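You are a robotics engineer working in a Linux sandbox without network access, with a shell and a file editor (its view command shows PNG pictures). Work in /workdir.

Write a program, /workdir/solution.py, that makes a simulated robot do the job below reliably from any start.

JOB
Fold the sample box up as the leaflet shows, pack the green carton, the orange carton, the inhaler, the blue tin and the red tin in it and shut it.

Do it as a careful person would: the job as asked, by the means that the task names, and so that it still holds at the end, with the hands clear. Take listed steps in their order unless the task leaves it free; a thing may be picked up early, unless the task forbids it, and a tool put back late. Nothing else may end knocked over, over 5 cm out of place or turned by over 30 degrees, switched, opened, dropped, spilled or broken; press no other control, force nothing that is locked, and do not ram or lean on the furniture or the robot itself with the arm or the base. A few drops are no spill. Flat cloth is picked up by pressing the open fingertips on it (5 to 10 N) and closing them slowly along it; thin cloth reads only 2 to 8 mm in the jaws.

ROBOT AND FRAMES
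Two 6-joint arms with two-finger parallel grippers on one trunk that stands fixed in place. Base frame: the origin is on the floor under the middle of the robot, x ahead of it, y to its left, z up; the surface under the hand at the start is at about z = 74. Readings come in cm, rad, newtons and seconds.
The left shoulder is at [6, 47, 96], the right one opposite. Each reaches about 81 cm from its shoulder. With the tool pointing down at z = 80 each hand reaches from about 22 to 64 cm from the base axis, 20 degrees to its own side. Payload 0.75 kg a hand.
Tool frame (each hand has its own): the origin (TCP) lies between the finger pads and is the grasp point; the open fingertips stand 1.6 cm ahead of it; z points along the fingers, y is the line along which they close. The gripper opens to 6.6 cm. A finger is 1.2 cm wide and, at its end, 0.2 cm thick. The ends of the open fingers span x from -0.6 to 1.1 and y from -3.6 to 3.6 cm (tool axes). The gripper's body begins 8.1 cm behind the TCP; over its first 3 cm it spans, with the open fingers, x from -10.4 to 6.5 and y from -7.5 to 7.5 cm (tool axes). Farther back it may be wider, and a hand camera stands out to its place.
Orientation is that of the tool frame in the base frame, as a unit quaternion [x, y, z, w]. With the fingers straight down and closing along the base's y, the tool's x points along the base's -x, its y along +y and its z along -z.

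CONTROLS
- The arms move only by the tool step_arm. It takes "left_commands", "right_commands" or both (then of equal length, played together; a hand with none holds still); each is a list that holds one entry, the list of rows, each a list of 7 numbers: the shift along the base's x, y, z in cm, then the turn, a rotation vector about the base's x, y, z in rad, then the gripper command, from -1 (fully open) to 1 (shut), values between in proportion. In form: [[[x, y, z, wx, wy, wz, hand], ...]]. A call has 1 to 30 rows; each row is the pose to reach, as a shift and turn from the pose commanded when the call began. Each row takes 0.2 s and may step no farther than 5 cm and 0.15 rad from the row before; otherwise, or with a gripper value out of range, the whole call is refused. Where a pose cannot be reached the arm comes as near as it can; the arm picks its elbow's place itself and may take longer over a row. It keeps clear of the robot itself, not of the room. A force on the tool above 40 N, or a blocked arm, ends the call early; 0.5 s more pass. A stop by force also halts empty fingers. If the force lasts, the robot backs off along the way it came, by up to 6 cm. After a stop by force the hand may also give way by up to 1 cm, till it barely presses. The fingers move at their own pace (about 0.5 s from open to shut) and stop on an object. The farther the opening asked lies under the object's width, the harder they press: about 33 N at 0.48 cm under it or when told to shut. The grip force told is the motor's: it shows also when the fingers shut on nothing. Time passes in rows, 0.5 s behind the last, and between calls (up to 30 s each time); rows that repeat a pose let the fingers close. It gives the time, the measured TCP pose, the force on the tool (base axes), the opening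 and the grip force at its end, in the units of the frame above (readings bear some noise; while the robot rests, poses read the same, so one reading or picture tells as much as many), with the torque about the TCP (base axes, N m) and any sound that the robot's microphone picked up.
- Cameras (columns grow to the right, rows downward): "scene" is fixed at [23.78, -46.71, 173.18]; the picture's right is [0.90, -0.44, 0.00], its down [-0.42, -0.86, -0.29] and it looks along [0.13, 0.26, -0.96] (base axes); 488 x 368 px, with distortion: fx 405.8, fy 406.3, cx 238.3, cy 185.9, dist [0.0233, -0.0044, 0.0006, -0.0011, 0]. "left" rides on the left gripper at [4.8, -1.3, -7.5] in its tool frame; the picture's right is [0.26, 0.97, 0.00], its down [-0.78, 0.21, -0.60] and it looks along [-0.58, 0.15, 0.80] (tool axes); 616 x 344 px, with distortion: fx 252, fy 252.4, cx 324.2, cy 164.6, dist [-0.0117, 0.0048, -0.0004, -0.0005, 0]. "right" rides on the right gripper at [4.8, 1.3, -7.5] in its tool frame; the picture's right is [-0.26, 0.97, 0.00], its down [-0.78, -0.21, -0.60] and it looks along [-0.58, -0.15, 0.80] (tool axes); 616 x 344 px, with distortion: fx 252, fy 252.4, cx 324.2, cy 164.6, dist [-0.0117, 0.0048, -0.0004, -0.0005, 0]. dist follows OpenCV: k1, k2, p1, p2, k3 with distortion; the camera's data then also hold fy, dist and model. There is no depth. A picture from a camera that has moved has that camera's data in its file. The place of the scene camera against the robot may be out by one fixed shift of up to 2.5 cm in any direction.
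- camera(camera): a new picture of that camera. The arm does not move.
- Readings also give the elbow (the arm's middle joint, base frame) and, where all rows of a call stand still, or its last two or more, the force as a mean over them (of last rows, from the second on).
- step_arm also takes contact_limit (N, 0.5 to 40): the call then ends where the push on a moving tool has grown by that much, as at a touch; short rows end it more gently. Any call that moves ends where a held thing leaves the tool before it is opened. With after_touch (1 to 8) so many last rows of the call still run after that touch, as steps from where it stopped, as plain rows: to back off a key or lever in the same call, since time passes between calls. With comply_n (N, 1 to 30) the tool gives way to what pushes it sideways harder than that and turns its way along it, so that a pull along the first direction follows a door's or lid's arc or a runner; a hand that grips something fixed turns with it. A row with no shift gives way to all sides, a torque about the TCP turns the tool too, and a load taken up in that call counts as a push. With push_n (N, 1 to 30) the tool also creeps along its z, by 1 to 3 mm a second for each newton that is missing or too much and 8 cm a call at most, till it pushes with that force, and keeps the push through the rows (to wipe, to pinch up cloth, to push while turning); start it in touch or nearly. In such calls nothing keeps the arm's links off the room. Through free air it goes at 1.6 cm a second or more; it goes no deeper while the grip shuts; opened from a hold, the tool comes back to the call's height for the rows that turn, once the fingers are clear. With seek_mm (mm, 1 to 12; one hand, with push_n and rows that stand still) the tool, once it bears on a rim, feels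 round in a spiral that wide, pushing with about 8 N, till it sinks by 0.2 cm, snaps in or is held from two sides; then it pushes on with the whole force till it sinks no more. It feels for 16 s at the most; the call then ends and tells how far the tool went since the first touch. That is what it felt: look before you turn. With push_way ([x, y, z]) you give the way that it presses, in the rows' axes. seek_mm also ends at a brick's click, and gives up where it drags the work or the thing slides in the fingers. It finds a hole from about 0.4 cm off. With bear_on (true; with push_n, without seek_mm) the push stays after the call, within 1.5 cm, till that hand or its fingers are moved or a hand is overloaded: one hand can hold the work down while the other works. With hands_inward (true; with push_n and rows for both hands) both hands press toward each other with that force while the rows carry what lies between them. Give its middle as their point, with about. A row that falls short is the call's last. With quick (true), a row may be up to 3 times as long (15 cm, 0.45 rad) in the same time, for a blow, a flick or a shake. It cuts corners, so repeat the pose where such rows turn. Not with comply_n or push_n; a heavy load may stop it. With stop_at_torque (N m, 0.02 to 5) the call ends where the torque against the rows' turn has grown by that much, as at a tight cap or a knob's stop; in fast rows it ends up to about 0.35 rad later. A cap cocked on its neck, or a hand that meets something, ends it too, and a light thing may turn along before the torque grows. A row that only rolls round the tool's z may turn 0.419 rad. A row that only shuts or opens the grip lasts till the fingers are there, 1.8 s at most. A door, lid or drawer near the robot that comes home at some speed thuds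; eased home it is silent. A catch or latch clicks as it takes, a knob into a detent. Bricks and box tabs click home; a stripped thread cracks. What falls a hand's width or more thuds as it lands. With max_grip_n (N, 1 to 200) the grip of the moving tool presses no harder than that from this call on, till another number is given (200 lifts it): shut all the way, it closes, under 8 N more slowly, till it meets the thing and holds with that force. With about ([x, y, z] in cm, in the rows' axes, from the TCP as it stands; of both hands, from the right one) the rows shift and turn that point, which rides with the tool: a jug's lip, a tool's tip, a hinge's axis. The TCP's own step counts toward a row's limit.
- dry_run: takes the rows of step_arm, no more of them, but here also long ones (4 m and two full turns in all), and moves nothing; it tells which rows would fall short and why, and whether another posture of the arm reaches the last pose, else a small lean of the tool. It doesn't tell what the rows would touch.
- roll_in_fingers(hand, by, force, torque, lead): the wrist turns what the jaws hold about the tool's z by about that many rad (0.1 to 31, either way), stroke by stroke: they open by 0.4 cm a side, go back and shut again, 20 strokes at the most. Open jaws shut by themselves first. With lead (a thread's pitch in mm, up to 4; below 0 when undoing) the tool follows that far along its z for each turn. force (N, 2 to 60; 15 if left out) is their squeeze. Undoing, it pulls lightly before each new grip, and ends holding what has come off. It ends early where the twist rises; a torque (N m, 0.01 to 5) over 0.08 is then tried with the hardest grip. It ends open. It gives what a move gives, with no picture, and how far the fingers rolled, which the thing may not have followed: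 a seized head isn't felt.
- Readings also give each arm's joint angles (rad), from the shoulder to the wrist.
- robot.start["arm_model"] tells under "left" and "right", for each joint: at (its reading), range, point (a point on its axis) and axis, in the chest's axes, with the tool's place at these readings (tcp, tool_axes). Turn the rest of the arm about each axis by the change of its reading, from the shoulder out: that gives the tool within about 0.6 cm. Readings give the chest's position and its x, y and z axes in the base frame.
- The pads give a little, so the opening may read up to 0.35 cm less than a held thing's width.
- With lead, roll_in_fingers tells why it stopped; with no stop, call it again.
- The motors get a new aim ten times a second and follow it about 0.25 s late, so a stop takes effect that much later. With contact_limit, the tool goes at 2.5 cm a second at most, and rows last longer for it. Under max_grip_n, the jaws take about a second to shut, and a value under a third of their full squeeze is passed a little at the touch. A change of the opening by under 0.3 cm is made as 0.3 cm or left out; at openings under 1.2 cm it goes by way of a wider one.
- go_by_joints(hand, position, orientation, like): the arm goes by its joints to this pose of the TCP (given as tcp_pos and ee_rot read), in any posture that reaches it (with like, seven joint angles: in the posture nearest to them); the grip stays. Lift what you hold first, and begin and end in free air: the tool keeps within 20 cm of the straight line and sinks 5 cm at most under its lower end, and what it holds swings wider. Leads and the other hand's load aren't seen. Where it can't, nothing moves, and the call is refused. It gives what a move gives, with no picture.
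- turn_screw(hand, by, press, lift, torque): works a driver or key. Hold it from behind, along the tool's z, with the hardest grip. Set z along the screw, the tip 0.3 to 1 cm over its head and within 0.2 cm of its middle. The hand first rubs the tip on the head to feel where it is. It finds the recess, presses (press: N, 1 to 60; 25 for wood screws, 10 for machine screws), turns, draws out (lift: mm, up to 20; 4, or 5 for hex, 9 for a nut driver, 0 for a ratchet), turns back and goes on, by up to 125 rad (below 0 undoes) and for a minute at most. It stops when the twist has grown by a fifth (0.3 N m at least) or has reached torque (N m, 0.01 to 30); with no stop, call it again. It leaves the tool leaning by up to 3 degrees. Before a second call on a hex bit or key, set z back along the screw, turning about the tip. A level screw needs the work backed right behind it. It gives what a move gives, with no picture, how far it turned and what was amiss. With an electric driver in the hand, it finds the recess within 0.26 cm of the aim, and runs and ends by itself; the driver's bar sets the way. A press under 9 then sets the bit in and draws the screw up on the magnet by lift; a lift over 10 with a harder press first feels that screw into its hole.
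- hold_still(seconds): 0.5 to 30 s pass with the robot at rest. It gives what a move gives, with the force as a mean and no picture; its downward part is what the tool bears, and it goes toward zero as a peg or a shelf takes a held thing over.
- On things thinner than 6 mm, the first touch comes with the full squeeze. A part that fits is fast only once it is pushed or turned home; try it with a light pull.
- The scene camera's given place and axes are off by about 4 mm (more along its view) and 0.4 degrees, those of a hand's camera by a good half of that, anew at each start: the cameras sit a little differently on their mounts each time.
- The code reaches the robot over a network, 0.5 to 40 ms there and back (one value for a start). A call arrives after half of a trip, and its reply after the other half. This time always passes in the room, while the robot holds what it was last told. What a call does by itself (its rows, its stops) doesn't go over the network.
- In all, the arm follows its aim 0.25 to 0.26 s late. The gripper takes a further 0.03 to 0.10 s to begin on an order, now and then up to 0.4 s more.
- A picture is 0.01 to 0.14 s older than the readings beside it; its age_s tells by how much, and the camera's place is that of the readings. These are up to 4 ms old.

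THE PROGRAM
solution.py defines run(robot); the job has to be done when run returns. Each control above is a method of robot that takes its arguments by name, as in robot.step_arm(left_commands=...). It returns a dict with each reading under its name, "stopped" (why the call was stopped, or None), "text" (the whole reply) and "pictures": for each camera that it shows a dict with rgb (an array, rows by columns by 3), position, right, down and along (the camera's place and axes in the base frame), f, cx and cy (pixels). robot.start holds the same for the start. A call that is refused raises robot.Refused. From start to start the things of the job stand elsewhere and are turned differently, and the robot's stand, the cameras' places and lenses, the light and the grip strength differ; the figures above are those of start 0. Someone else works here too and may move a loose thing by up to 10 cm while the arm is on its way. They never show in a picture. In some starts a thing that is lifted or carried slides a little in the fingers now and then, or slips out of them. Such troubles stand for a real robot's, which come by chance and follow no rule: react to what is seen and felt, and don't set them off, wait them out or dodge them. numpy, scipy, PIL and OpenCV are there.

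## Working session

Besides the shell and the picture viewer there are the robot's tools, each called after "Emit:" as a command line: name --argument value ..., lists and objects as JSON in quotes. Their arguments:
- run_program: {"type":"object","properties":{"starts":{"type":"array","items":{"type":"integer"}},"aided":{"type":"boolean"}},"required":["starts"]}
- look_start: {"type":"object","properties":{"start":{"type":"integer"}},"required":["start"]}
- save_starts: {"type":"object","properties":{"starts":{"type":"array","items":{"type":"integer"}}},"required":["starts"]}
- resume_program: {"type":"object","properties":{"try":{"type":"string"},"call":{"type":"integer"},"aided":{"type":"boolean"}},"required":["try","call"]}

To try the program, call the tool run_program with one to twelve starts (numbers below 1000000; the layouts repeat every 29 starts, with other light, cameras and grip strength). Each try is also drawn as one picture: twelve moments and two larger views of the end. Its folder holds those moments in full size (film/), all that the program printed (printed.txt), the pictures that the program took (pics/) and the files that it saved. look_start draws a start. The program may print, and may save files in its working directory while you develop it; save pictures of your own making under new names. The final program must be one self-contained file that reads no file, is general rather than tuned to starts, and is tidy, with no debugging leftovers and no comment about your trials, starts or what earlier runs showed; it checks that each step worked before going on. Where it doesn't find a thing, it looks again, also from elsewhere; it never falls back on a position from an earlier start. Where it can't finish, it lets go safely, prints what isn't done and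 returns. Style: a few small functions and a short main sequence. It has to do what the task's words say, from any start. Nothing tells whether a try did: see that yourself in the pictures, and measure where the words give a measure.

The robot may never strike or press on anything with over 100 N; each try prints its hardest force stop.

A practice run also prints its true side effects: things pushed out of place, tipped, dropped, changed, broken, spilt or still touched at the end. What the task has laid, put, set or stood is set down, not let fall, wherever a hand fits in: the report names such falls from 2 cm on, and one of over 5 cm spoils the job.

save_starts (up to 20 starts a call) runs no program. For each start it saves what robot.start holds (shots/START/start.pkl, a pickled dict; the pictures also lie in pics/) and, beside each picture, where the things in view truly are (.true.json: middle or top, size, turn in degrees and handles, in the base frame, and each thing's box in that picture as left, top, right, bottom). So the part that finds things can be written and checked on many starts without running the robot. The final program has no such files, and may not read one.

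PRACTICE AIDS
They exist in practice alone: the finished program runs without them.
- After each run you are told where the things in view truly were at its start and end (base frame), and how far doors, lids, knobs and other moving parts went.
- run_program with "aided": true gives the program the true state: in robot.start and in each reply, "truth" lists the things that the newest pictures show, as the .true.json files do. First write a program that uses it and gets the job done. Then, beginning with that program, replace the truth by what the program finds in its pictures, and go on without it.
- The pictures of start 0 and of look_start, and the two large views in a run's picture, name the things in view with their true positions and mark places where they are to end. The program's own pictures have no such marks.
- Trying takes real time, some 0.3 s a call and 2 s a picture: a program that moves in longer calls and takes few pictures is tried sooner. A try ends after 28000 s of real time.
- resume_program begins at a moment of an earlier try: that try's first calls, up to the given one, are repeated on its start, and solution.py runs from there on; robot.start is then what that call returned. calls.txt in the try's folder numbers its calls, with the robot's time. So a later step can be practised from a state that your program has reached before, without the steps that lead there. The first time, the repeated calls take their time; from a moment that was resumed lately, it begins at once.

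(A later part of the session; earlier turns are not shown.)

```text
truly, at the end (base frame, cm): sample box middle [29.5, -10.8, 74.1], turned 174.0 degrees; sample box right lid wing middle [20.9, -10.2, 77.3], turned to 94.4 degrees (shut 90.0, open 0.0); sample box lid middle [29.4, -11.5, 79.2], turned to 91.6 degrees (shut 90.0, open 0.0); sample box right side middle [20.3, -9.8, 76.6], turned to 89.0 degrees (shut 90.0, open 0.0); sample box wall top middle [30.2, -4.0, 79.1], turned to 84.5 degrees (shut 90.0, open 0.0); sample box right back ear middle [22.3, -16.9, 76.6], turned to 89.4 degrees (shut 90.0, open 0.0); sample box lid flap middle [30.2, -4.8, 77.3], turned to 87.9 degrees (shut 90.0, open 0.0); sample box inner wall middle [30.2, -4.4, 76.7], turned to 94.6 degrees (shut 90.0, open 0.0); sample box back wall middle [28.7, -18.0, 76.6], turned to 87.3 degrees (shut 90.0, open 0.0); sample box front wall middle [30.3, -3.7, 76.6], turned to 89.4 degrees (shut 90.0, open 0.0); sample box left side middle [38.6, -11.8, 76.6], turned to 89.1 degrees (shut 90.0, open 0.0); sample board middle [46.0, 15.1, 74.4], turned 93.0 degrees
truly, parts that move: sample box left front ear turns from 90 (shut) to 0 (open) degrees: -0 at the start, -21.6 to 134.9 on the way, 89.6 at the end; sample box left side turns from 90 (shut) to 0 (open) degrees: 0 at the start, 0 to 144.1 on the way, 89.1 at the end; sample box front wall turns from 90 (shut) to 0 (open) degrees: -0 at the start, -1 to 99.6 on the way, 89.4 at the end; sample box wall top turns from 90 (shut) to 0 (open) degrees: -0 at the start, -0.1 to 142.3 on the way, 84.5 at the end; sample box inner wall turns from 90 (shut) to 0 (open) degrees: 0 at the start, -1.1 to 107.2 on the way, 94.6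 at the end; sample box left back ear turns from 90 (shut) to 0 (open) degrees: 0 at the start, -21.5 to 151.8 on the way, 89.4 at the end; sample box back wall turns from 90 (shut) to 0 (open) degrees: -0 at the start, -4.5 to 90.5 on the way, 87.3 at the end; sample box right side turns from 90 (shut) to 0 (open) degrees: 0 at the start, 0 to 137.7 on the way, 89 at the end

start 219: the program ran to its end; ended at 1213 s after 797 calls; force stops 0; side effects: none; picture: runs/097_start219/film.png
truly, at the start (base frame, cm): sample box middle [34.5, -11.6, 74.1], turned 169.0 degrees; green carton middle [47.4, 19.1, 75.8], turned -86.0 degrees; sample box inside top [34.5, -11.8, 74.3], turned 169.0 degrees; orange carton middle [40.8, 18.6, 75.8], turned -86.0 degrees; inhaler middle [34.0, 17.7, 75.8], turned -86.0 degrees; blue tin middle [27.0, 21.4, 75.8], turned -86.0 degrees; red tin middle [27.5, 14.1, 75.8], turned -86.0 degrees; sample board middle [36.6, 18.4, 74.4], turned -86.0 degrees; sample box right side middle [23.1, -9.3, 74.1], turned to 0.0 degrees (shut 90.0, open 0.0); sample box right front ear middle [25.1, 0.2, 74.1], turned to -0.0 degrees (shut 90.0, open 0.0); sample box front wall middle [36.4, -2.2, 74.1], turned to -0.0 degrees (shut 90.0, open 0.0); sample box right back ear middle [21.2, -18.7, 74.1], turned to 0.0 degrees (shut 90.0, open 0.0); sample box wall top middle [37.0, 0.5, 74.1], turned to -0.0 degrees (shut 90.0, open 0.0); sample box back wall middle [32.6, -21.1, 74.1], turned to -0.0 degrees (shut 90.0, open 0.0); sample box inner wall middle [37.5, 3.2, 74.1], turned to -0.0 degrees (shut 90.0, open 0.0); sample box left side middle [45.9, -13.9, 74.1], turned to 0.0 degrees (shut 90.0, open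 0.0)
truly, at the end (base frame, cm): sample box middle [29.9, -10.6, 74.1], turned 175.0 degrees; sample box inside top [29.9, -10.8, 74.3], turned 175.0 degrees; sample box right lid wing middle [21.3, -10.3, 77.2], turned to 94.9 degrees (shut 90.0, open 0.0); sample box right side middle [20.7, -9.8, 76.6], turned to 89.4 degrees (shut 90.0, open 0.0); sample box lid middle [29.8, -11.4, 79.0], turned to 92.9 degrees (shut 90.0, open 0.0); sample box wall top middle [30.5, -3.8, 79.1], turned to 84.5 degrees (shut 90.0, open 0.0); sample box lid flap middle [30.4, -4.6, 76.9], turned to 86.7 degrees (shut 90.0, open 0.0); sample box inner wall middle [30.4, -4.2, 76.7], turned to 94.6 degrees (shut 90.0, open 0.0); sample box back wall middle [29.2, -17.9, 76.6], turned to 87.4 degrees (shut 90.0, open 0.0); sample box front wall middle [30.5, -3.5, 76.6], turned to 89.4 degrees (shut 90.0, open 0.0); sample board middle [36.6, 18.3, 74.4], turned -86.0 degrees; sample box left side middle [39.0, -11.4, 76.6], turned to 89.4 degrees (shut 90.0, open 0.0)
truly, parts that move: sample box right side turns from 90 (shut) to 0 (open) degrees: 0 at the start, 0 to 137.1 on the way, 89.4 at the end; sample box right front ear turns from 90 (shut) to 0 (open) degrees: -0 at the start, -6.4 to 127.3 on the way, 89.6 at the end; sample box front wall turns from 90 (shut) to 0 (open) degrees: -0 at the start, -5.3 to 90.4 on the way, 89.4 at the end; sample box right back ear turns from 90 (shut) to 0 (open) degrees: 0 at the start, -6.4 to 159.5 on the way, 89.4 at the end; sample box wall top turns from 90 (shut) to 0 (open) degrees: -0 at the start, -0.1 to 146.3 on the way, 84.5 at the end; sample box back wall turns from 90 (shut) to 0 (open) degrees: -0 at the start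, -5.3 to 90.5 on the way, 87.4 at the end; sample box inner wall turns from 90 (shut) to 0 (open) degrees: -0 at the start, -1 to 108.2 on the way, 94.6 at the end; sample box left side turns from 90 (shut) to 0 (open) degrees: 0 at the start, 0 to 142.8 on the way, 89.4 at the end

start 220: the program ran to its end; ended at 1201 s after 791 calls; force stops 0; side effects: none; picture: runs/097_start220/film.png
truly, at the start (base frame, cm): sample box middle [29.6, -17.9, 74.1], turned 172.0 degrees; green carton middle [44.0, 31.5, 75.8], turned 22.0 degrees; sample box inside top [29.6, -18.1, 74.3], turned 172.0 degrees; orange carton middle [46.4, 25.3, 75.8], turned 22.0 degrees; inhaler middle [49.3, 19.2, 75.8], turned 22.0 degrees; blue tin middle [48.0, 11.3, 75.8], turned 22.0 degrees; red tin middle [54.9, 14.1, 75.8], turned 22.0 degrees; sample box front wall middle [30.9, -8.4, 74.1], turned to -0.0 degrees (shut 90.0, open 0.0); sample box wall top middle [31.3, -5.6, 74.1], turned to -0.0 degrees (shut 90.0, open 0.0); sample box inner wall middle [31.7, -2.9, 74.1], turned to -0.0 degrees (shut 90.0, open 0.0); sample box left front ear middle [42.4, -9.8, 74.1], turned to -0.0 degrees (shut 90.0, open 0.0); sample box left side middle [41.1, -19.5, 74.1], turned to 0.0 degrees (shut 90.0, open 0.0); sample box right front ear middle [19.4, -6.7, 74.1], turned to -0.0 degrees (shut 90.0, open 0.0); sample box right side middle [18.1, -16.4, 74.1], turned to 0.0 degrees (shut 90.0, open 0.0); sample box back wall middle [28.3, -27.5, 74.1], turned to -0.0 degrees (shut 90.0, open 0.0); sample board middle [48.0, 21.4, 74.4], turned 22.0 degrees
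truly, at the end (base frame, cm): sample box middle [29.4, -11.1, 74.1], turned 173.0 degrees; sample box right lid wing middle [20.7, -10.6, 77.1], turned to 91.5 degrees (shut 90.0, open 0.0); sample box right side middle [20.3, -10.1, 76.6], turned to 89.4 degrees (shut 90.0, open 0.0); sample box lid middle [29.3, -11.9, 78.9], turned to 93.4 degrees (shut 90.0, open 0.0); sample box wall top middle [30.2, -4.3, 79.1], turned to 84.1 degrees (shut 90.0, open 0.0); sample box lid flap middle [30.1, -5.2, 76.8], turned to 86.3 degrees (shut 90.0, open 0.0); sample box inner wall middle [30.1, -4.7, 76.7], turned to 95.0 degrees (shut 90.0, open 0.0); sample box back wall middle [28.5, -18.4, 76.6], turned to 87.5 degrees (shut 90.0, open 0.0); sample box front wall middle [30.2, -4.0, 76.6], turned to 89.4 degrees (shut 90.0, open 0.0); sample box left side middle [38.5, -12.2, 76.6], turned to 89.4 degrees (shut 90.0, open 0.0); sample board middle [48.0, 21.4, 74.4], turned 22.0 degrees
truly, parts that move: sample box front wall turns from 90 (shut) to 0 (open) degrees: -0 at the start, -5.9 to 94.9 on the way, 89.4 at the end; sample box wall top turns from 90 (shut) to 0 (open) degrees: -0 at the start, -0 to 146.7 on the way, 84.1 at the end; sample box inner wall turns from 90 (shut) to 0 (open) degrees: -0 at the start, -3.3 to 108.4 on the way, 95 at the end; sample box left front ear turns from 90 (shut) to 0 (open) degrees: -0 at the start, -26.7 to 116.3 on the way, 89.6 at the end; sample box left side turns from 90 (shut) to 0 (open) degrees: 0 at the start, 0 to 145.8 on the way, 89.4 at the end; sample box right front ear turns from 90 (shut) to 0 (open) degrees: -0 at the start, -6 to 126.4 on the way, 89.6 at the end; sample box right side turns from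 90 (shut) to 0 (open) degrees: 0 at the start, 0 to 138.9 on the way, 89.4 at the end; sample box back wall turns from 90 (shut) to 0 (open) degrees: -0 at the start, -4.6 to 90.5 on the way, 87.5 at the end

start 221: the program ran to its end; ended at 1386 s after 954 calls; force stops 4, the hardest at 45 N; side effects: none; picture: runs/097_start221/film.png
truly, at the start (base frame, cm): sample box middle [38.0, -9.3, 74.1], turned 150.0 degrees; green carton middle [44.4, 20.4, 75.8], turned -134.0 degrees; sample box inside top [37.9, -9.4, 74.3], turned 150.0 degrees; orange carton middle [39.7, 25.0, 75.8], turned -134.0 degrees; inhaler middle [34.5, 29.4, 75.8], turned -134.0 degrees; blue tin middle [32.5, 37.1, 75.8], turned -134.0 degrees; red tin middle [27.3, 31.8, 75.8], turned -134.0 degrees; sample board middle [36.7, 27.9, 74.4], turned -134.0 degrees; sample box right side middle [27.9, -3.5, 74.1], turned to 0.0 degrees (shut 90.0, open 0.0); sample box front wall middle [42.8, -0.9, 74.1], turned to -0.0 degrees (shut 90.0, open 0.0); sample box right front ear middle [32.7, 4.9, 74.1], turned to -0.0 degrees (shut 90.0, open 0.0); sample box wall top middle [44.1, 1.5, 74.1], turned to -0.0 degrees (shut 90.0, open 0.0); sample box inner wall middle [45.5, 3.9, 74.1], turned to 0.0 degrees (shut 90.0, open 0.0); sample box back wall middle [33.3, -17.6, 74.1], turned to -0.0 degrees (shut 90.0, open 0.0); sample box right back ear middle [23.2, -11.9, 74.1], turned to 0.0 degrees (shut 90.0, open 0.0); sample box left side middle [48.1, -15.0, 74.1], turned to 0.0 degrees (shut 90.0, open 0.0)
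truly, at the end (base frame, cm): sample box middle [30.9, -11.2, 74.1], turned 172.0 degrees; sample box right lid wing middle [22.3, -10.5, 77.0], turned to 92.8 degrees (shut 90.0, open 0.0); sample box lid middle [30.8, -11.9, 78.9], turned to 94.0 degrees (shut 90.0, open 0.0); sample box right side middle [21.8, -10.0, 76.6], turned to 89.5 degrees (shut 90.0, open 0.0); sample box wall top middle [31.8, -4.4, 79.1], turned to 83.6 degrees (shut 90.0, open 0.0); sample box lid flap middle [31.7, -5.3, 76.7], turned to 85.7 degrees (shut 90.0, open 0.0); sample box inner wall middle [31.7, -4.8, 76.7], turned to 95.5 degrees (shut 90.0, open 0.0); sample box front wall middle [31.8, -4.1, 76.6], turned to 89.4 degrees (shut 90.0, open 0.0); sample box back wall middle [29.9, -18.4, 76.6], turned to 87.5 degrees (shut 90.0, open 0.0); sample board middle [36.7, 27.9, 74.4], turned -134.0 degrees; sample box left side middle [40.0, -12.4, 76.6], turned to 89.5 degrees (shut 90.0, open 0.0)
truly, parts that move: sample box right side turns from 90 (shut) to 0 (open) degrees: 0 at the start, 0 to 139.5 on the way, 89.5 at the end; sample box front wall turns from 90 (shut) to 0 (open) degrees: -0 at the start, -5.7 to 100.4 on the way, 89.4 at the end; sample box right front ear turns from 90 (shut) to 0 (open) degrees: -0 at the start, -12.4 to 141.7 on the way, 89.6 at the end; sample box wall top turns from 90 (shut) to 0 (open) degrees: -0 at the start, -0.1 to 144.8 on the way, 83.6 at the end; sample box inner wall turns from 90 (shut) to 0 (open) degrees: 0 at the start, -1.1 to 107.8 on the way, 95.5 at the end; sample box back wall turns from 90 (shut) to 0 (open) degrees: -0 at the start, -1.7 to 90.5 on the way, 87.5 at the end; sample box right back ear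 turns from 90 (shut) to 0 (open) degrees: 0 at the start, -12.3 to 160.3 on the way, 89.4 at the end; sample box left side turns from 90 (shut) to 0 (open) degrees: 0 at the start, 0 to 135.1 on the way, 89.5 at the end

start 222: the program ran to its end; ended at 1347 s after 914 calls; force stops 1, the hardest at 40 N; side effects: none; picture: runs/097_start222/film.png
truly, at the start (base frame, cm): sample box middle [38.9, -23.6, 74.1], turned -160.0 degrees; green carton middle [49.4, 21.5, 75.8], turned -3.0 degrees; sample box inside top [39.0, -23.7, 74.3], turned -160.0 degrees; orange carton middle [49.0, 14.9, 75.8], turned -3.0 degrees; inhaler middle [49.1, 8.1, 75.8], turned -3.0 degrees; blue tin middle [44.6, 1.5, 75.8], turned -3.0 degrees; red tin middle [52.0, 1.1, 75.8], turned -3.0 degrees; sample board middle [48.8, 10.7, 74.4], turned -3.0 degrees; sample box front wall middle [35.6, -14.5, 74.1], turned to -0.0 degrees (shut 90.0, open 0.0); sample box right front ear middle [24.6, -18.5, 74.1], turned to -0.0 degrees (shut 90.0, open 0.0); sample box wall top middle [34.6, -11.9, 74.1], turned to -0.0 degrees (shut 90.0, open 0.0); sample box inner wall middle [33.7, -9.4, 74.1], turned to 0.0 degrees (shut 90.0, open 0.0); sample box right side middle [28.0, -27.6, 74.1], turned to 0.0 degrees (shut 90.0, open 0.0); sample box left front ear middle [46.4, -10.4, 74.1], turned to -0.0 degrees (shut 90.0, open 0.0); sample box right back ear middle [31.3, -36.6, 74.1], turned to 0.0 degrees (shut 90.0, open 0.0); sample box back wall middle [42.2, -32.6, 74.1], turned to -0.0 degrees (shut 90.0, open 0.0)
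truly, at the end (base frame, cm): sample box right lid wing middle [21.5, -10.0, 77.1], turned to 92.4 degrees (shut 90.0, open 0.0); sample box lid middle [30.1, -11.0, 78.9], turned to 93.4 degrees (shut 90.0, open 0.0); sample box right side middle [21.0, -9.5, 76.6], turned to 89.4 degrees (shut 90.0, open 0.0); sample box wall top middle [30.8, -3.5, 79.1], turned to 84.6 degrees (shut 90.0, open 0.0); sample box lid flap middle [30.7, -4.3, 76.8], turned to 86.3 degrees (shut 90.0, open 0.0); sample box back wall middle [29.5, -17.6, 76.6], turned to 87.5 degrees (shut 90.0, open 0.0); sample box inner wall middle [30.7, -3.9, 76.7], turned to 94.5 degrees (shut 90.0, open 0.0); sample box front wall middle [30.8, -3.2, 76.6], turned to 89.4 degrees (shut 90.0, open 0.0); sample box left side middle [39.3, -11.2, 76.6], turned to 89.4 degrees (shut 90.0, open 0.0); sample board middle [48.8, 10.7, 74.4], turned -3.0 degrees
truly, parts that move: sample box front wall turns from 90 (shut) to 0 (open) degrees: -0 at the start, -5 to 100 on the way, 89.4 at the end; sample box right front ear turns from 90 (shut) to 0 (open) degrees: -0 at the start, -4.9 to 141.2 on the way, 89.6 at the end; sample box wall top turns from 90 (shut) to 0 (open) degrees: -0 at the start, -0 to 144.7 on the way, 84.6 at the end; sample box inner wall turns from 90 (shut) to 0 (open) degrees: 0 at the start, -1.1 to 107 on the way, 94.5 at the end; sample box right side turns from 90 (shut) to 0 (open) degrees: 0 at the start, 0 to 136.3 on the way, 89.4 at the end; sample box left front ear turns from 90 (shut) to 0 (open) degrees: -0 at the start, -13.1 to 136.2 on the way, 89.6 at the end; sample box right back ear turns from 90 (shut) to 0 (open) degrees: 0 at the start, -4.9 to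 157.8 on the way, 89.4 at the end; sample box back wall turns from 90 (shut) to 0 (open) degrees: -0 at the start, -1.6 to 90.5 on the way, 87.5 at the end

start 223: the program ran to its end; ended at 1257 s after 855 calls; force stops 0; side effects: none; picture: runs/097_start223/film.png
truly, at the start (base frame, cm): sample box middle [29.4, -17.5, 74.1], turned 153.0 degrees; green carton middle [34.6, 11.2, 75.8], turned 87.0 degrees; sample box inside top [29.3, -17.7, 74.3], turned 153.0 degrees; orange carton middle [41.2, 10.8, 75.8], turned 87.0 degrees; inhaler middle [48.0, 10.8, 75.8], turned 87.0 degrees; blue tin middle [54.6, 6.3, 75.8], turned 87.0 degrees; red tin middle [55.0, 13.7, 75.8], turned 87.0 degrees; sample board middle [45.4, 10.5, 74.4], turned 87.0 degrees; sample box inner wall middle [36.3, -4.0, 74.1], turned to -0.0 degrees (shut 90.0, open 0.0); sample box wall top middle [35.0, -6.4, 74.1], turned to -0.0 degrees (shut 90.0, open 0.0); sample box front wall middle [33.8, -8.9, 74.1], turned to -0.0 degrees (shut 90.0, open 0.0); sample box right front ear middle [23.5, -3.6, 74.1], turned to -0.0 degrees (shut 90.0, open 0.0); sample box right side middle [19.0, -12.3, 74.1], turned to -0.0 degrees (shut 90.0, open 0.0); sample box back wall middle [25.1, -26.1, 74.1], turned to -0.0 degrees (shut 90.0, open 0.0); sample box left front ear middle [44.2, -14.1, 74.1], turned to -0.0 degrees (shut 90.0, open 0.0); sample box left side middle [39.8, -22.8, 74.1], turned to -0.0 degrees (shut 90.0, open 0.0)
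truly, at the end (base frame, cm): sample box middle [30.4, -10.3, 74.1], turned 175.0 degrees; sample box inside top [30.4, -10.5, 74.3], turned 175.0 degrees; sample box right lid wing middle [21.8, -10.0, 77.1], turned to 93.7 degrees (shut 90.0, open 0.0); sample box right side middle [21.2, -9.5, 76.6], turned to 89.4 degrees (shut 90.0, open 0.0); sample box lid middle [30.3, -11.0, 78.9], turned to 93.4 degrees (shut 90.0, open 0.0); sample box wall top middle [31.0, -3.5, 79.1], turned to 83.4 degrees (shut 90.0, open 0.0); sample box lid flap middle [30.9, -4.3, 76.8], turned to 86.3 degrees (shut 90.0, open 0.0); sample box inner wall middle [30.9, -3.9, 76.7], turned to 95.7 degrees (shut 90.0, open 0.0); sample box back wall middle [29.7, -17.6, 76.6], turned to 87.5 degrees (shut 90.0, open 0.0); sample box front wall middle [31.0, -3.2, 76.6], turned to 89.4 degrees (shut 90.0, open 0.0); sample box left side middle [39.5, -11.1, 76.6], turned to 89.4 degrees (shut 90.0, open 0.0); sample board middle [45.4, 10.5, 74.4], turned 87.0 degrees
truly, parts that move: sample box inner wall turns from 90 (shut) to 0 (open) degrees: -0 at the start, -1.1 to 108.8 on the way, 95.7 at the end; sample box wall top turns from 90 (shut) to 0 (open) degrees: -0 at the start, -0.1 to 146.3 on the way, 83.4 at the end; sample box front wall turns from 90 (shut) to 0 (open) degrees: -0 at the start, -5.1 to 96 on the way, 89.4 at the end; sample box right front ear turns from 90 (shut) to 0 (open) degrees: -0 at the start, -15.2 to 127.7 on the way, 89.6 at the end; sample box right side turns from 90 (shut) to 0 (open) degrees: -0 at the start, -0 to 141.8 on the way, 89.4 at the end; sample box back wall turns from 90 (shut) to 0 (open) degrees: -0 at the start, -1.8 to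 90.5 on the way, 87.5 at the end; sample box left front ear turns from 90 (shut) to 0 (open) degrees: -0 at the start, -21.8 to 123.2 on the way, 89.6 at the end; sample box left side turns from 90 (shut) to 0 (open) degrees: -0 at the start, -0 to 146 on the way, 89.4 at the end
```

```bash
cd /workdir && cat src/p8.py && cat dev/sheet.py && ls runs/097_start212 && tail -150 runs/097_start212/calls.txt | cut -c1-200 | head -150
```

```text
# ---------------------------------------------------------------- packing

LEANS = np.arange(-40, 41, 10)
FINGERS = np.array([(0.2 + x * (0.65 + 0.42 * back), y * (0.2 + 0.47 * back), 1.6 - back)
                    for back in np.arange(0, 9.1, 0.5) for x in SIDES for y in SIDES])


def gripping(sample, spin, lean, tilt=0):
    """The tool pose, in a sample's frame, with the open fingers astride it and touching what it lies on."""
    R = rot(X * tilt * DEG) @ rot(Y * lean * DEG)
    tip = (-lean / 50, 0, 0.75 * np.sin(abs(lean) * DEG) + OPEN / 2 * np.sin(abs(tilt) * DEG))
    return lying(*sample.grip, spin, 0) @ pose(R, tip) @ tool(-Z, Y, 0)


def in_slot(sample, yaw):
    return lying(*sample.slot, yaw, CARD + 0.55)


def outside(P):
    """How far points (box frame) lie outside the walls."""
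    return np.maximum(np.abs(P[..., 0]) - 9.15, np.abs(P[..., 1]) - 6.7)


def box_gap(T, width):
    """The room that the hand has, at poses in the box frame, from the walls and the raised lid."""
    P = at(T, np.r_[FINGERS + np.sign(FINGERS) * Y * width / 2, HULL[2:]])
    ring = outside(P)
    walls = np.maximum(ring * np.sign(ring[..., :4].mean(-1, keepdims=True)) - 0.2, P[..., 2] - 5.2)
    lid = np.max([P[..., 1] + 6.7 + 0.35 * P[..., 2], np.abs(P[..., 0]) - 10, P[..., 2] - 20], 0)
    return np.minimum(walls, lid).min(-1)


def slot_stance(sample):
    """The ways of setting a sample down in its place that keep the hand off the walls."""
    yaws = range(0, 360, 30) if sample.round else (90, -90)
    stance = Stance('left', lambda spin, lean, yaw: [in_slot(sample, yaw) @ gripping(sample, spin, lean)],
                    [0] if sample.round else (0, 180), LEANS[1:-1], yaws, slack=0.9)
    stance.keep(box_gap(stance.poses[:, 0], sample.width + 0.3) > -0.45)
    return stance


SLOTS = {sample.name: slot_stance(sample) for sample in SAMPLES}


def plan_packing(job, sample, T):
    """The grip on a sample that lies at T, and the pose (box frame) in which the hand sets it down."""
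    def worth(spare):
        return np.minimum(spare, 1.5) + 3 * np.minimum(spare, 0)
    room, B, slot = job.room, job.box(), SLOTS[sample.name]
    ways = ([0], LEANS, range(0, 360, 20), [0]) if sample.round else ((0, 180), LEANS, (-27, -20, -10, 0, 10, 20, 27), range(-18, 19, 9))
    spin, lean, skew, tilt = lattice(*ways)
    picks = np.array([T @ gripping(sample, *args) for args in zip(spin + skew, lean, tilt)])
    raised = shift(0, 0, 1.5) @ picks
    pick = np.minimum(room.for_hand(-1, raised[:, None]), box_gap(inv(B) @ raised, sample.width + 1.5)) + 0.7
    if T[2, 3] < room.board[2, 3] - 0.3:
        pick = np.minimum(pick, (np.abs(at(inv(room.board) @ picks, HULL[:2])[..., :2]) - (8, 14)).max(-1).min(-1) - 0.7)
    pick = job.varied(worth(pick)) - 0.015 * np.abs(lean) - 0.007 * tilt ** 2 - 0.04 * np.abs(skew) * (not sample.round)
    pick -= 0.25 * np.maximum(norm(wrist(-1, picks), axis=1) - 56.5, 0)
    place = worth(slot.room(room, B)) + np.minimum(box_gap(slot.poses[:, 0], sample.width + 0.3), 0.5)
    end_spin, end_lean, _ = np.transpose(slot.choices)
    roll = np.abs(ik(-1, picks)[:, None, 5] - ik(-1, B @ slot.poses[:, 0])[:, 5])
    score = pick[:, None] + place - 0.003 * (lean[:, None] - end_lean) ** 2 - 99 * (spin[:, None] != end_spin) - 0.1 * roll
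    i, j = np.unravel_index(score.argmax(), score.shape)
    return inv(T) @ picks[i], slot.poses[j, 0]


def searches(job, T):
    """The latest views, and then the left hand's and the scene's from above T and from other places over the table."""
    yield from sorted(job.views, key=lambda view: view.name != 'left')
    for p in (T[:2, 3], *at(job.room.board, (Y * 8, Y * -8))[:, :2], job.box()[:2, 3], (50, 0), (32, 25)):
        job.overlook(job.left, at(inv(job.box()), (*p, TABLE)), 22, (3, 0, 7))
        job.views = [job.view('left'), job.view('scene')]
        yield from job.views


def locate(job, sample):
    """Find a sample, first near where it was last seen."""
    last, trust = job.seen.get(sample.name, job.room.board), 1.25 if packed(job, sample) else 1
    for k, view in enumerate(searches(job, last)):
        T, quality = sample.find(view, last if k < 5 else lying(45, 5, 0), 15 if k < 5 else 35, job.room, trust)
        if quality > 0.24:
            job.seen[sample.name] = T
            return T
    raise Failed(f'the {sample.name} is not to be seen')


def approach(job, sample):
    """Bring the open hand over a sample till its camera finds it where it was expected."""
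    arm, T = job.left, locate(job, sample)
    for _ in range(5):
        need(not packed(job, sample))
        grip, place = plan_packing(job, sample, T)
        arm.travel(T @ grip @ shift(1.5, 0, -6), OPEN)
        job.views, last = [job.view('left')], T
        T = locate(job, sample)
        T = T @ lying(0, 0, (heading(last) - heading(T)) * sample.round, 0)
        if np.abs(at(T, sample.points) - at(last, sample.points)).max() < 1.5:
            return T @ grip, place
    raise Failed(f'the {sample.name} cannot be made out')


def haul(job, T, held):
    """The way to T with these points held in the hand: low over the other samples, and just high enough over the box's walls."""
    way = job.left.route(T, 4.4)[:-1]
    way = way[:1] * 3 + [between(A, B, f) for A, B in zip(way, way[1:]) for f in fractions(4)]
    rise = [np.interp(outside(at(inv(job.box()) @ P, held)).min(), (2, 8), (7, 4.8)) - at(P, np.r_[held, HULL])[:, 2].min() for P in way]
    return [shift(0, 0, max(0, TABLE + up)) @ P for P, up in zip(way, rise)]


def packed(job, sample):
    """Whether it was seen in the box, clear of where the lid's wings and flap come down."""
    P = at(inv(job.box()) @ job.seen.get(sample.name, job.room.board), sample.points)
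    return np.abs(P[:, 0]).max() < 8.5 and -7.5 < P[:, 1].min() and P[:, 1].max() < 5.9


def take(arm, sample, T):
    """Feel for what the sample lies on, and grip: level jaws just above that, tilted jaws with their lower tip on it."""
    arm.move((T @ shift(0, 0, -2.8), min(OPEN, sample.width + 3)), free=True)
    arm.settle()
    tilt = T[2, 1]
    if abs(tilt) < 0.05:
        arm.land(T)
        high = arm.pose()[2, 3] - T[2, 3]
        arm.sunk(-high)
        need(high < 1.1)
        arm.move(shift(0, 0, min(high, 0.4) + 0.2) @ T, free=True)
        arm.move(sample.width - 1.2, max_grip_n=20, rest=3)
    else:
        arm.land(T, -3 * np.sign(tilt), 7)
        arm.press((shift(0, 0, -1.7 * abs(tilt)) @ arm.goal, sample.width - 1.2), force=5, speed=4, max_grip_n=20, rest=3)
    need(abs(arm.opening() - sample.width) < 0.7)
    arm.width = 0


def set_down(job, sample, T, grip):
    """Lower the sample, which is held by this grip, with the hand going to T, and let go of it."""
    arm = job.left
    need(abs(arm.opening() - sample.width) < 0.7)
    arm.settle()
    arm.move(T, speed=6, holding=True)
    job.seen[sample.name] = T @ inv(grip)
    arm.move(sample.width + 0.6, max_grip_n=200, rest=2)
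    arm.move(T @ shift(0, 0, -3), shift(0, 0, 5) @ T @ shift(0, 0, -3), free=True)


def bring_box(job):
    job.make_room(*SLOTS.values(), later=(LOWER, TUCK), least=-1)
    job.clear()


def pack(job, sample):
    """Take a sample to its place in the box, or back again if the box has been moved meanwhile."""
    def act():
        arm, (pick, place), B = job.left, approach(job, sample), job.box()
        take(arm, sample, pick)
        S, taken = job.seen[sample.name], arm.goal
        held = at(inv(arm.pose()) @ S, sample.points)
        arm.move(*haul(job, B @ place, held), free=True, holding=True)
        moved = norm((find_blank([job.view('scene')], job.belief, B, 12, [0])[0] - B)[:2, 3]) > 2
        if moved:
            arm.move(*haul(job, taken, held), free=True, holding=True)
        set_down(job, sample, taken if moved else B @ place, inv(S) @ pick)
        job.overlook(arm, (0, 0, 0), 17)
        job.look()
        if moved:
            bring_box(job)
        locate(job, sample)
    job.attempts(5, f'the {sample.name} is not in the box', lambda: packed(job, sample), act)


def pack_all(job):
    bring_box(job)
    job.room.load = 0
    for _ in range(2):
        for sample in SAMPLES:
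            pack(job, sample)
        for sample in SAMPLES:
            with suppress(Failed):
                locate(job, sample)
    need(all(packed(job, sample) for sample in SAMPLES), 'not all of the samples lie in the box')


import sys,glob,os,re
from PIL import Image, ImageDraw
runs=sorted(glob.glob('/workdir/runs/%s_start*'%sys.argv[1]))
W=Image.new('RGB',(3*(308+308)+0,4*230+0)); W=Image.new('RGB',(4*480,6*270))
for i,r in enumerate(runs):
    ks=sorted((int(re.match(r'\d+',os.path.basename(p))[0]),p) for p in glob.glob(r+'/pics/*.png'))
    # last look during packing = last triple followed by a long gap after a lone scene picture
    lone=[k for j,(k,p) in enumerate(ks[:-1]) if 'scene' in p and ks[j+1][0]!=k+1]
    left=next(p for k,p in ks if k>lone[-1] and 'left' in p)
    right=ks[-1][1]
    n=sum('scene' in p for k,p in ks if k>lone[-1])-1
    for j,p in enumerate((left,right)):
        im=Image.open(p).resize((480,270)); ImageDraw.Draw(im).text((5,5),r.split('/')[-1]+' looks %d'%n,fill='yellow'); W.paste(im,((i%2*2+j)*480,i//2*270))
    print(r.split('/')[-1],'looks after packing',n)
W.save('/tmp/v.png')
calls.txt
film
film.png
pics
printed.txt
solution.py
945 1419.9 s camera
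946 1420.8 s step_arm
947 1421.6 s step_arm
948 1423.3 s step_arm
949 1424.8 s step_arm
950 1426.4 s step_arm
951 1428.1 s step_arm
952 1428.1 s camera
953 1428.2 s camera
954 1428.2 s camera
955 1433.2 s step_arm
956 1433.3 s camera
957 1435.2 s step_arm
958 1435.9 s step_arm
959 1436.6 s step_arm
960 1438.2 s step_arm
961 1438.9 s step_arm
962 1441.2 s step_arm
963 1445.8 s step_arm
964 1445.8 s camera
965 1446.5 s step_arm
966 1447.3 s step_arm
967 1449.0 s step_arm
968 1450.5 s step_arm
969 1452.1 s step_arm
970 1453.8 s step_arm
971 1453.8 s camera
972 1453.9 s camera
973 1453.9 s camera
974 1458.5 s step_arm
975 1458.5 s camera
976 1459.5 s step_arm
977 1460.3 s step_arm
978 1461.0 s step_arm
979 1462.6 s step_arm
980 1463.4 s step_arm
981 1465.9 s step_arm
982 1472.5 s step_arm
983 1474.2 s step_arm
984 1474.2 s camera
985 1480.8 s step_arm
986 1482.6 s step_arm
987 1483.3 s step_arm
988 1484.6 s step_arm
989 1486.2 s step_arm
990 1487.7 s step_arm
991 1491.0 s step_arm
992 1491.0 s camera
993 1491.1 s camera
994 1491.2 s camera
995 1494.9 s step_arm
996 1496.6 s step_arm
997 1498.4 s step_arm
998 1502.0 s step_arm
999 1502.0 s camera
1000 1503.0 s step_arm
1001 1503.8 s step_arm
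1002 1505.3 s step_arm
1003 1506.0 s step_arm
1004 1508.3 s step_arm
1005 1514.9 s step_arm
1006 1516.6 s step_arm
1007 1516.7 s camera
1008 1523.2 s step_arm
1009 1525.0 s step_arm
1010 1525.7 s step_arm
1011 1527.0 s step_arm
1012 1528.4 s step_arm
1013 1529.9 s step_arm
1014 1533.2 s step_arm
1015 1533.2 s camera
1016 1533.3 s camera
1017 1533.3 s camera
1018 1537.1 s step_arm
1019 1538.8 s step_arm
1020 1540.6 s step_arm
1021 1544.2 s step_arm
1022 1544.2 s camera
1023 1545.2 s step_arm
1024 1546.0 s step_arm
1025 1546.9 s step_arm
1026 1547.6 s step_arm
1027 1549.2 s step_arm
1028 1549.9 s step_arm
1029 1552.3 s step_arm
1030 1558.9 s step_arm
1031 1560.6 s step_arm
1032 1560.6 s camera
1033 1567.2 s step_arm
1034 1568.7 s step_arm
1035 1569.5 s step_arm
1036 1570.2 s step_arm
1037 1571.5 s step_arm
1038 1573.1 s step_arm
1039 1574.6 s step_arm
1040 1578.0 s step_arm
1041 1578.0 s camera
1042 1578.0 s camera
1043 1578.1 s camera
1044 1581.8 s step_arm
1045 1583.5 s step_arm
1046 1585.2 s step_arm
1047 1588.9 s step_arm
1048 1588.9 s camera
1049 1589.9 s step_arm
1050 1590.7 s step_arm
1051 1591.5 s step_arm
1052 1593.0 s step_arm
1053 1593.7 s step_arm
1054 1595.9 s step_arm
1055 1602.4 s step_arm
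1056 1604.2 s step_arm
1057 1604.2 s camera
1058 1610.8 s step_arm
1059 1612.3 s step_arm
1060 1613.0 s step_arm
1061 1614.4 s step_arm
1062 1615.9 s step_arm
1063 1617.5 s step_arm
1064 1620.8 s step_arm
1065 1620.8 s camera
1066 1620.9 s camera
1067 1620.9 s camera
1068 1624.7 s step_arm
1069 1626.4 s step_arm
1070 1628.1 s step_arm
1071 1631.8 s step_arm
1072 1631.8 s camera
1073 1632.8 s step_arm
1074 1633.7 s step_arm
1075 1634.5 s step_arm
1076 1636.1 s step_arm
1077 1636.8 s step_arm
1078 1639.2 s step_arm
1079 1645.7 s step_arm
1080 1647.5 s step_arm
1081 1647.5 s camera
1082 1654.2 s step_arm
1083 1655.7 s step_arm
1084 1656.4 s step_arm
1085 1657.8 s step_arm
1086 1659.1 s step_arm
1087 1660.6 s step_arm
1088 1664.0 s step_arm
1089 1664.0 s camera
1090 1664.0 s camera
1091 1664.1 s camera
1092 1667.8 s step_arm
1093 1669.5 s step_arm
1094 1671.3 s step_arm
```

View /workdir/runs/097_start212/film.png

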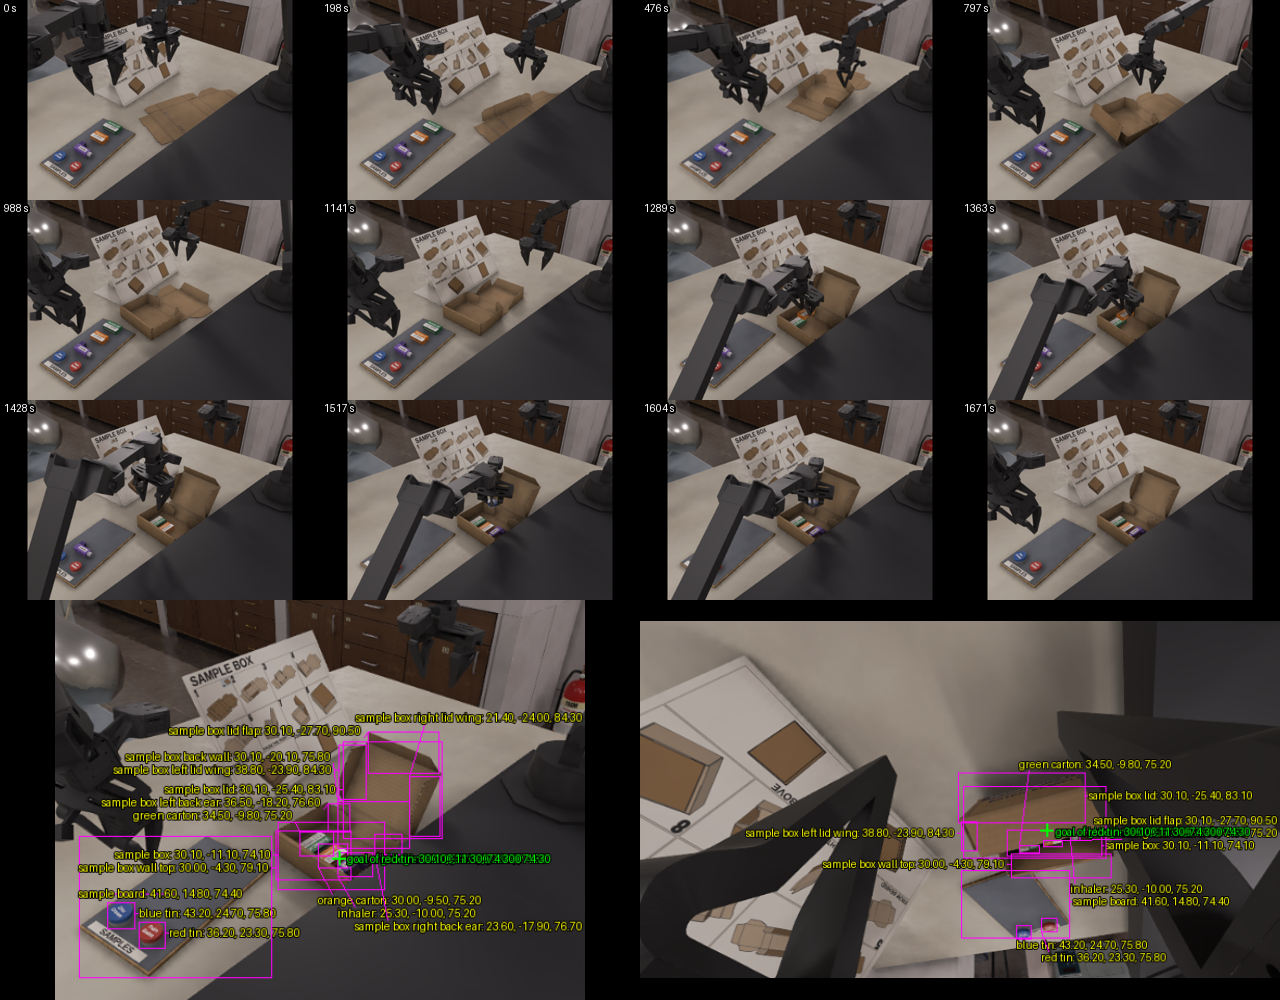

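```bash
cd /workdir && grep -n "def find_blank" -B2 -A32 src/p3.py; grep -n "def search" -A25 src/p3.py; cat dev/rebuild.py; ls runs/097_start212/pics | tail -50 | tr '\n' ' '; echo; ls runs/097_start213/pics | tail -50 | tr '\n' ' '
```

```text
248-
249-
250:def find_blank(views, belief, B, span, turns):
251-    """The pose of the box near B, by its silhouette, and the area of card that this covers."""
252-    bodies = belief.bodies()
253-    return seek(views, [v.card for v in views], lambda draw: draw(*bodies), B, 36, span, turns)
254-
255-
256-def find_angle(views, belief, name, guess):
257-    """The angle of a crease, by the box's silhouette."""
258-    B, angles = belief.box(), np.arange(-30, 109, 3.)
259-    middle = at(B, (0, -6, 0))
260-    maps = [(view.map(view.card, middle, 36), view.camera()[:3, 3]) for view in views]
261-    score = -0.002 * (angles - guess) ** 2
262-    for k, angle in enumerate(angles):
263-        bodies = [at(B, P) for P in belief.bodies({name: angle})]
264-        score[k] += sum(np.vdot(card, silhouette(bodies, eye, middle, 36)) for card, eye in maps) * CELL ** 2
265-        score[k] -= 20 * sum(max(0, TABLE - 0.3 - P[:, 2].min()) for P in bodies)
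266-    return angles[score.argmax()]
267-
268-
269-def find_leaflet(views):
270-    """The frame on the table under the middle of the leaflet's lower edge, x toward its back; None if unseen."""
271-    layers = [np.where(view.dark, 0, 1 + np.clip(view.brown, -0.1, 0.2)) for view in views]
272-
273-    def rate(frames, flat):
274-        points, score = at(frames, np.c_[flat[:, 0] * 0.5, flat[:, 1], 0.8 + flat[:, 0] * 0.866]), 0
275-        for view, layer in zip(views, layers):
276-            value = view.sample(layer, points).reshape(len(frames), len(DRAWINGS), 2, -1)
277-            contrast = (value[:, :, 0] - value[:, :, 1]).mean(2) - value.std(3).mean(2)
278-            score = score + (np.maximum(contrast, 0) * (value.min((2, 3)) > 0.8)).sum(1)
279-        return score
280-
281-    def best(frames, directions):
282-        ring = np.array([polar(a, r) for r in (0.6, 1.35) for a in directions])
332:        def search(T, span, turns):
333-            T = lying(*T[:2, 3], heading(T), room.floor(T[:3, 3]))
334-            return seek([view], layers, self.paint, T, 8, span, [0] if self.round else turns)
335-        layers, fine = [self.layers(view, T)], range(-12, 13, 2)
336-        stayed, moved = search(T, 1.5, fine), search(search(T, span, range(0, 360, 15))[0], 1.5, fine)
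337-        T, area = stayed if trust * stayed[1] > moved[1] else moved
338-        whole = inside(view.pic, pixels(view.pic, at(inv(view.camera()) @ T, self.points)), -6).all()
339-        return T, area / np.prod(np.ptp(self.points, axis=0)[:2]) * (whole and room.before_leaflet(T[:3, 3]) > 0)
340-
341-
342-SAMPLES = (
343-    Sample('green carton', (-0.025, 0.055), [block((-3.1, 3.1), (-1.8, 1.8), (0, 1.8))], [block((-3.1, 3.1), (-1.7, 0.2), [1.8])],
344-           (0, 0), 3.6, (4.7, 1.45)),
345-    Sample('orange carton', (0.5, 0.025), [block((-2.8, 2.8), (-1.6, 1.6), (0, 1.8))], [block((-2.8, 2.8), (-1.5, 0.1), [1.8])],
346-           (0, 0), 3.2, (0.2, 1.55)),
347-    Sample('inhaler', (-0.1, -0.135), [block((-3.55, 2), (-2, 0.4), (0, 1.9)), block((-3.55, -1.7), (0, 2), (0.2, 1.7))],
348-           [block((-1.3, 1.7), (-1.4, -0.2), [1.9]), block((2.1, 3.55), (-1.5, -0.1), [1.3])], (0, -0.8), 2.4, (-4.6, 1.2)),
349-    Sample('blue tin', (-0.21, -0.035), [disc(1.9, (0, 1.8))], [], (0, 0), 3.8, (2.3, -4.1)),
350-    Sample('red tin', (0.18, -0.09), [disc(1.7, (0, 1.8))], [], (0, 0), 3.4, (-2.1, -4.8)))
351-
352-
"""rebuild.py RUN PICNO X Y YAW: the job's state at the look whose scene picture has this number (unaided runs)"""
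from lib import *
run,no=sys.argv[1],int(sys.argv[2])
d='/workdir/runs/'+run
P=sorted((int(os.path.basename(p).split('_')[0]),os.path.basename(p).split('_')[1][:-4],p) for p in glob.glob(d+'/pics/*.png'))
b=Belief(); V=lambda e:View(e[1],load_pic(e[2]),b)
print([(k,n) for k,n,_ in P[:26]])
P0=[e for e in P if e[0]>2]
views=[V(P0[0])]
B,area=find_blank(views,b,lying(35,-18,0),22,range(-45,46,5)); b.place(B,4)
b.fit(views,(10,7,4,3),find_blank(views,b,B,5,range(-6,7,2))[0]); i=1
for count in (8,6):
    for _ in range(count):
        v=V(P0[i]); i+=1
        b.fit([v],(14,10,7,4,3,3),find_blank([v],b,b.box(),6,range(-8,9,2))[0]); views.append(v)
    views+=[V(P0[i]),V(P0[i+1])]; i+=2
room=Room(); room.edge,room.leaflet=find_edge(views),find_leaflet(views)[0]
room.board=find_board(views,lying(47,15,0,TABLE+0.9),22,range(0,180,6))[0]; room.load=0
print('start',xyw(b.box()),'board',xyw(room.board))
for n,a in {**LOCKED,'far wing':92,'near wing':92,'flap':68,'back':38,'lid':30,'far back ear':86,'near back ear':86}.items(): b.expect(n,a,3)
b.place(lying(*map(float,sys.argv[3:6])),3)
triples=[P[j:j+3] for j in range(len(P)-2) if [e[1] for e in P[j:j+3]]==['scene','left','right'] and P[j][0]<=no][-6:]
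for t in triples:
    ok=b.update([V(e) for e in t],{'back':38,'lid':30} if t is triples[0] else {},LOCKED,0.4)
    print(t[0][0],ok,xyw(b.box()),' '.join('%s=%.0f'%(SHORT[n],b.angle(n)) for n in TRUE))
pickle.dump(dict(after=dict(job=dict(locked=True),arms=None,belief=b.__dict__,room=room.__dict__,t=float(sys.argv[6]),step=6,truth={},fresh={})),open(d+'/looks.pkl','wb'))
891_left.json 891_left.png 898_scene.json 898_scene.png 906_scene.json 906_scene.png 907_left.json 907_left.png 908_right.json 908_right.png 913_left.json 913_left.png 920_scene.json 920_scene.png 928_scene.json 928_scene.png 929_left.json 929_left.png 930_right.json 930_right.png 935_left.json 935_left.png 942_scene.json 942_scene.png 949_scene.json 949_scene.png 950_left.json 950_left.png 951_right.json 951_right.png 956_left.json 956_left.png 966_scene.json 966_scene.png 967_left.json 967_left.png 968_right.json 968_right.png 970_left.json 970_left.png 981_scene.json 981_scene.png 988_scene.json 988_scene.png 989_left.json 989_left.png 990_right.json 990_right.png 992_left.json 992_left.png 
813_left.json 813_left.png 821_scene.json 821_scene.png 830_scene.json 830_scene.png 831_left.json 831_left.png 832_right.json 832_right.png 837_left.json 837_left.png 845_scene.json 845_scene.png 853_scene.json 853_scene.png 854_left.json 854_left.png 855_right.json 855_right.png 860_left.json 860_left.png 868_scene.json 868_scene.png 877_scene.json 877_scene.png 878_left.json 878_left.png 879_right.json 879_right.png 884_left.json 884_left.png 892_scene.json 892_scene.png 901_scene.json 901_scene.png 902_left.json 902_left.png 903_right.json 903_right.png 908_left.json 908_left.png 916_scene.json 916_scene.png 924_scene.json 924_scene.png 925_left.json 925_left.png 926_right.json 926_right.png 
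```

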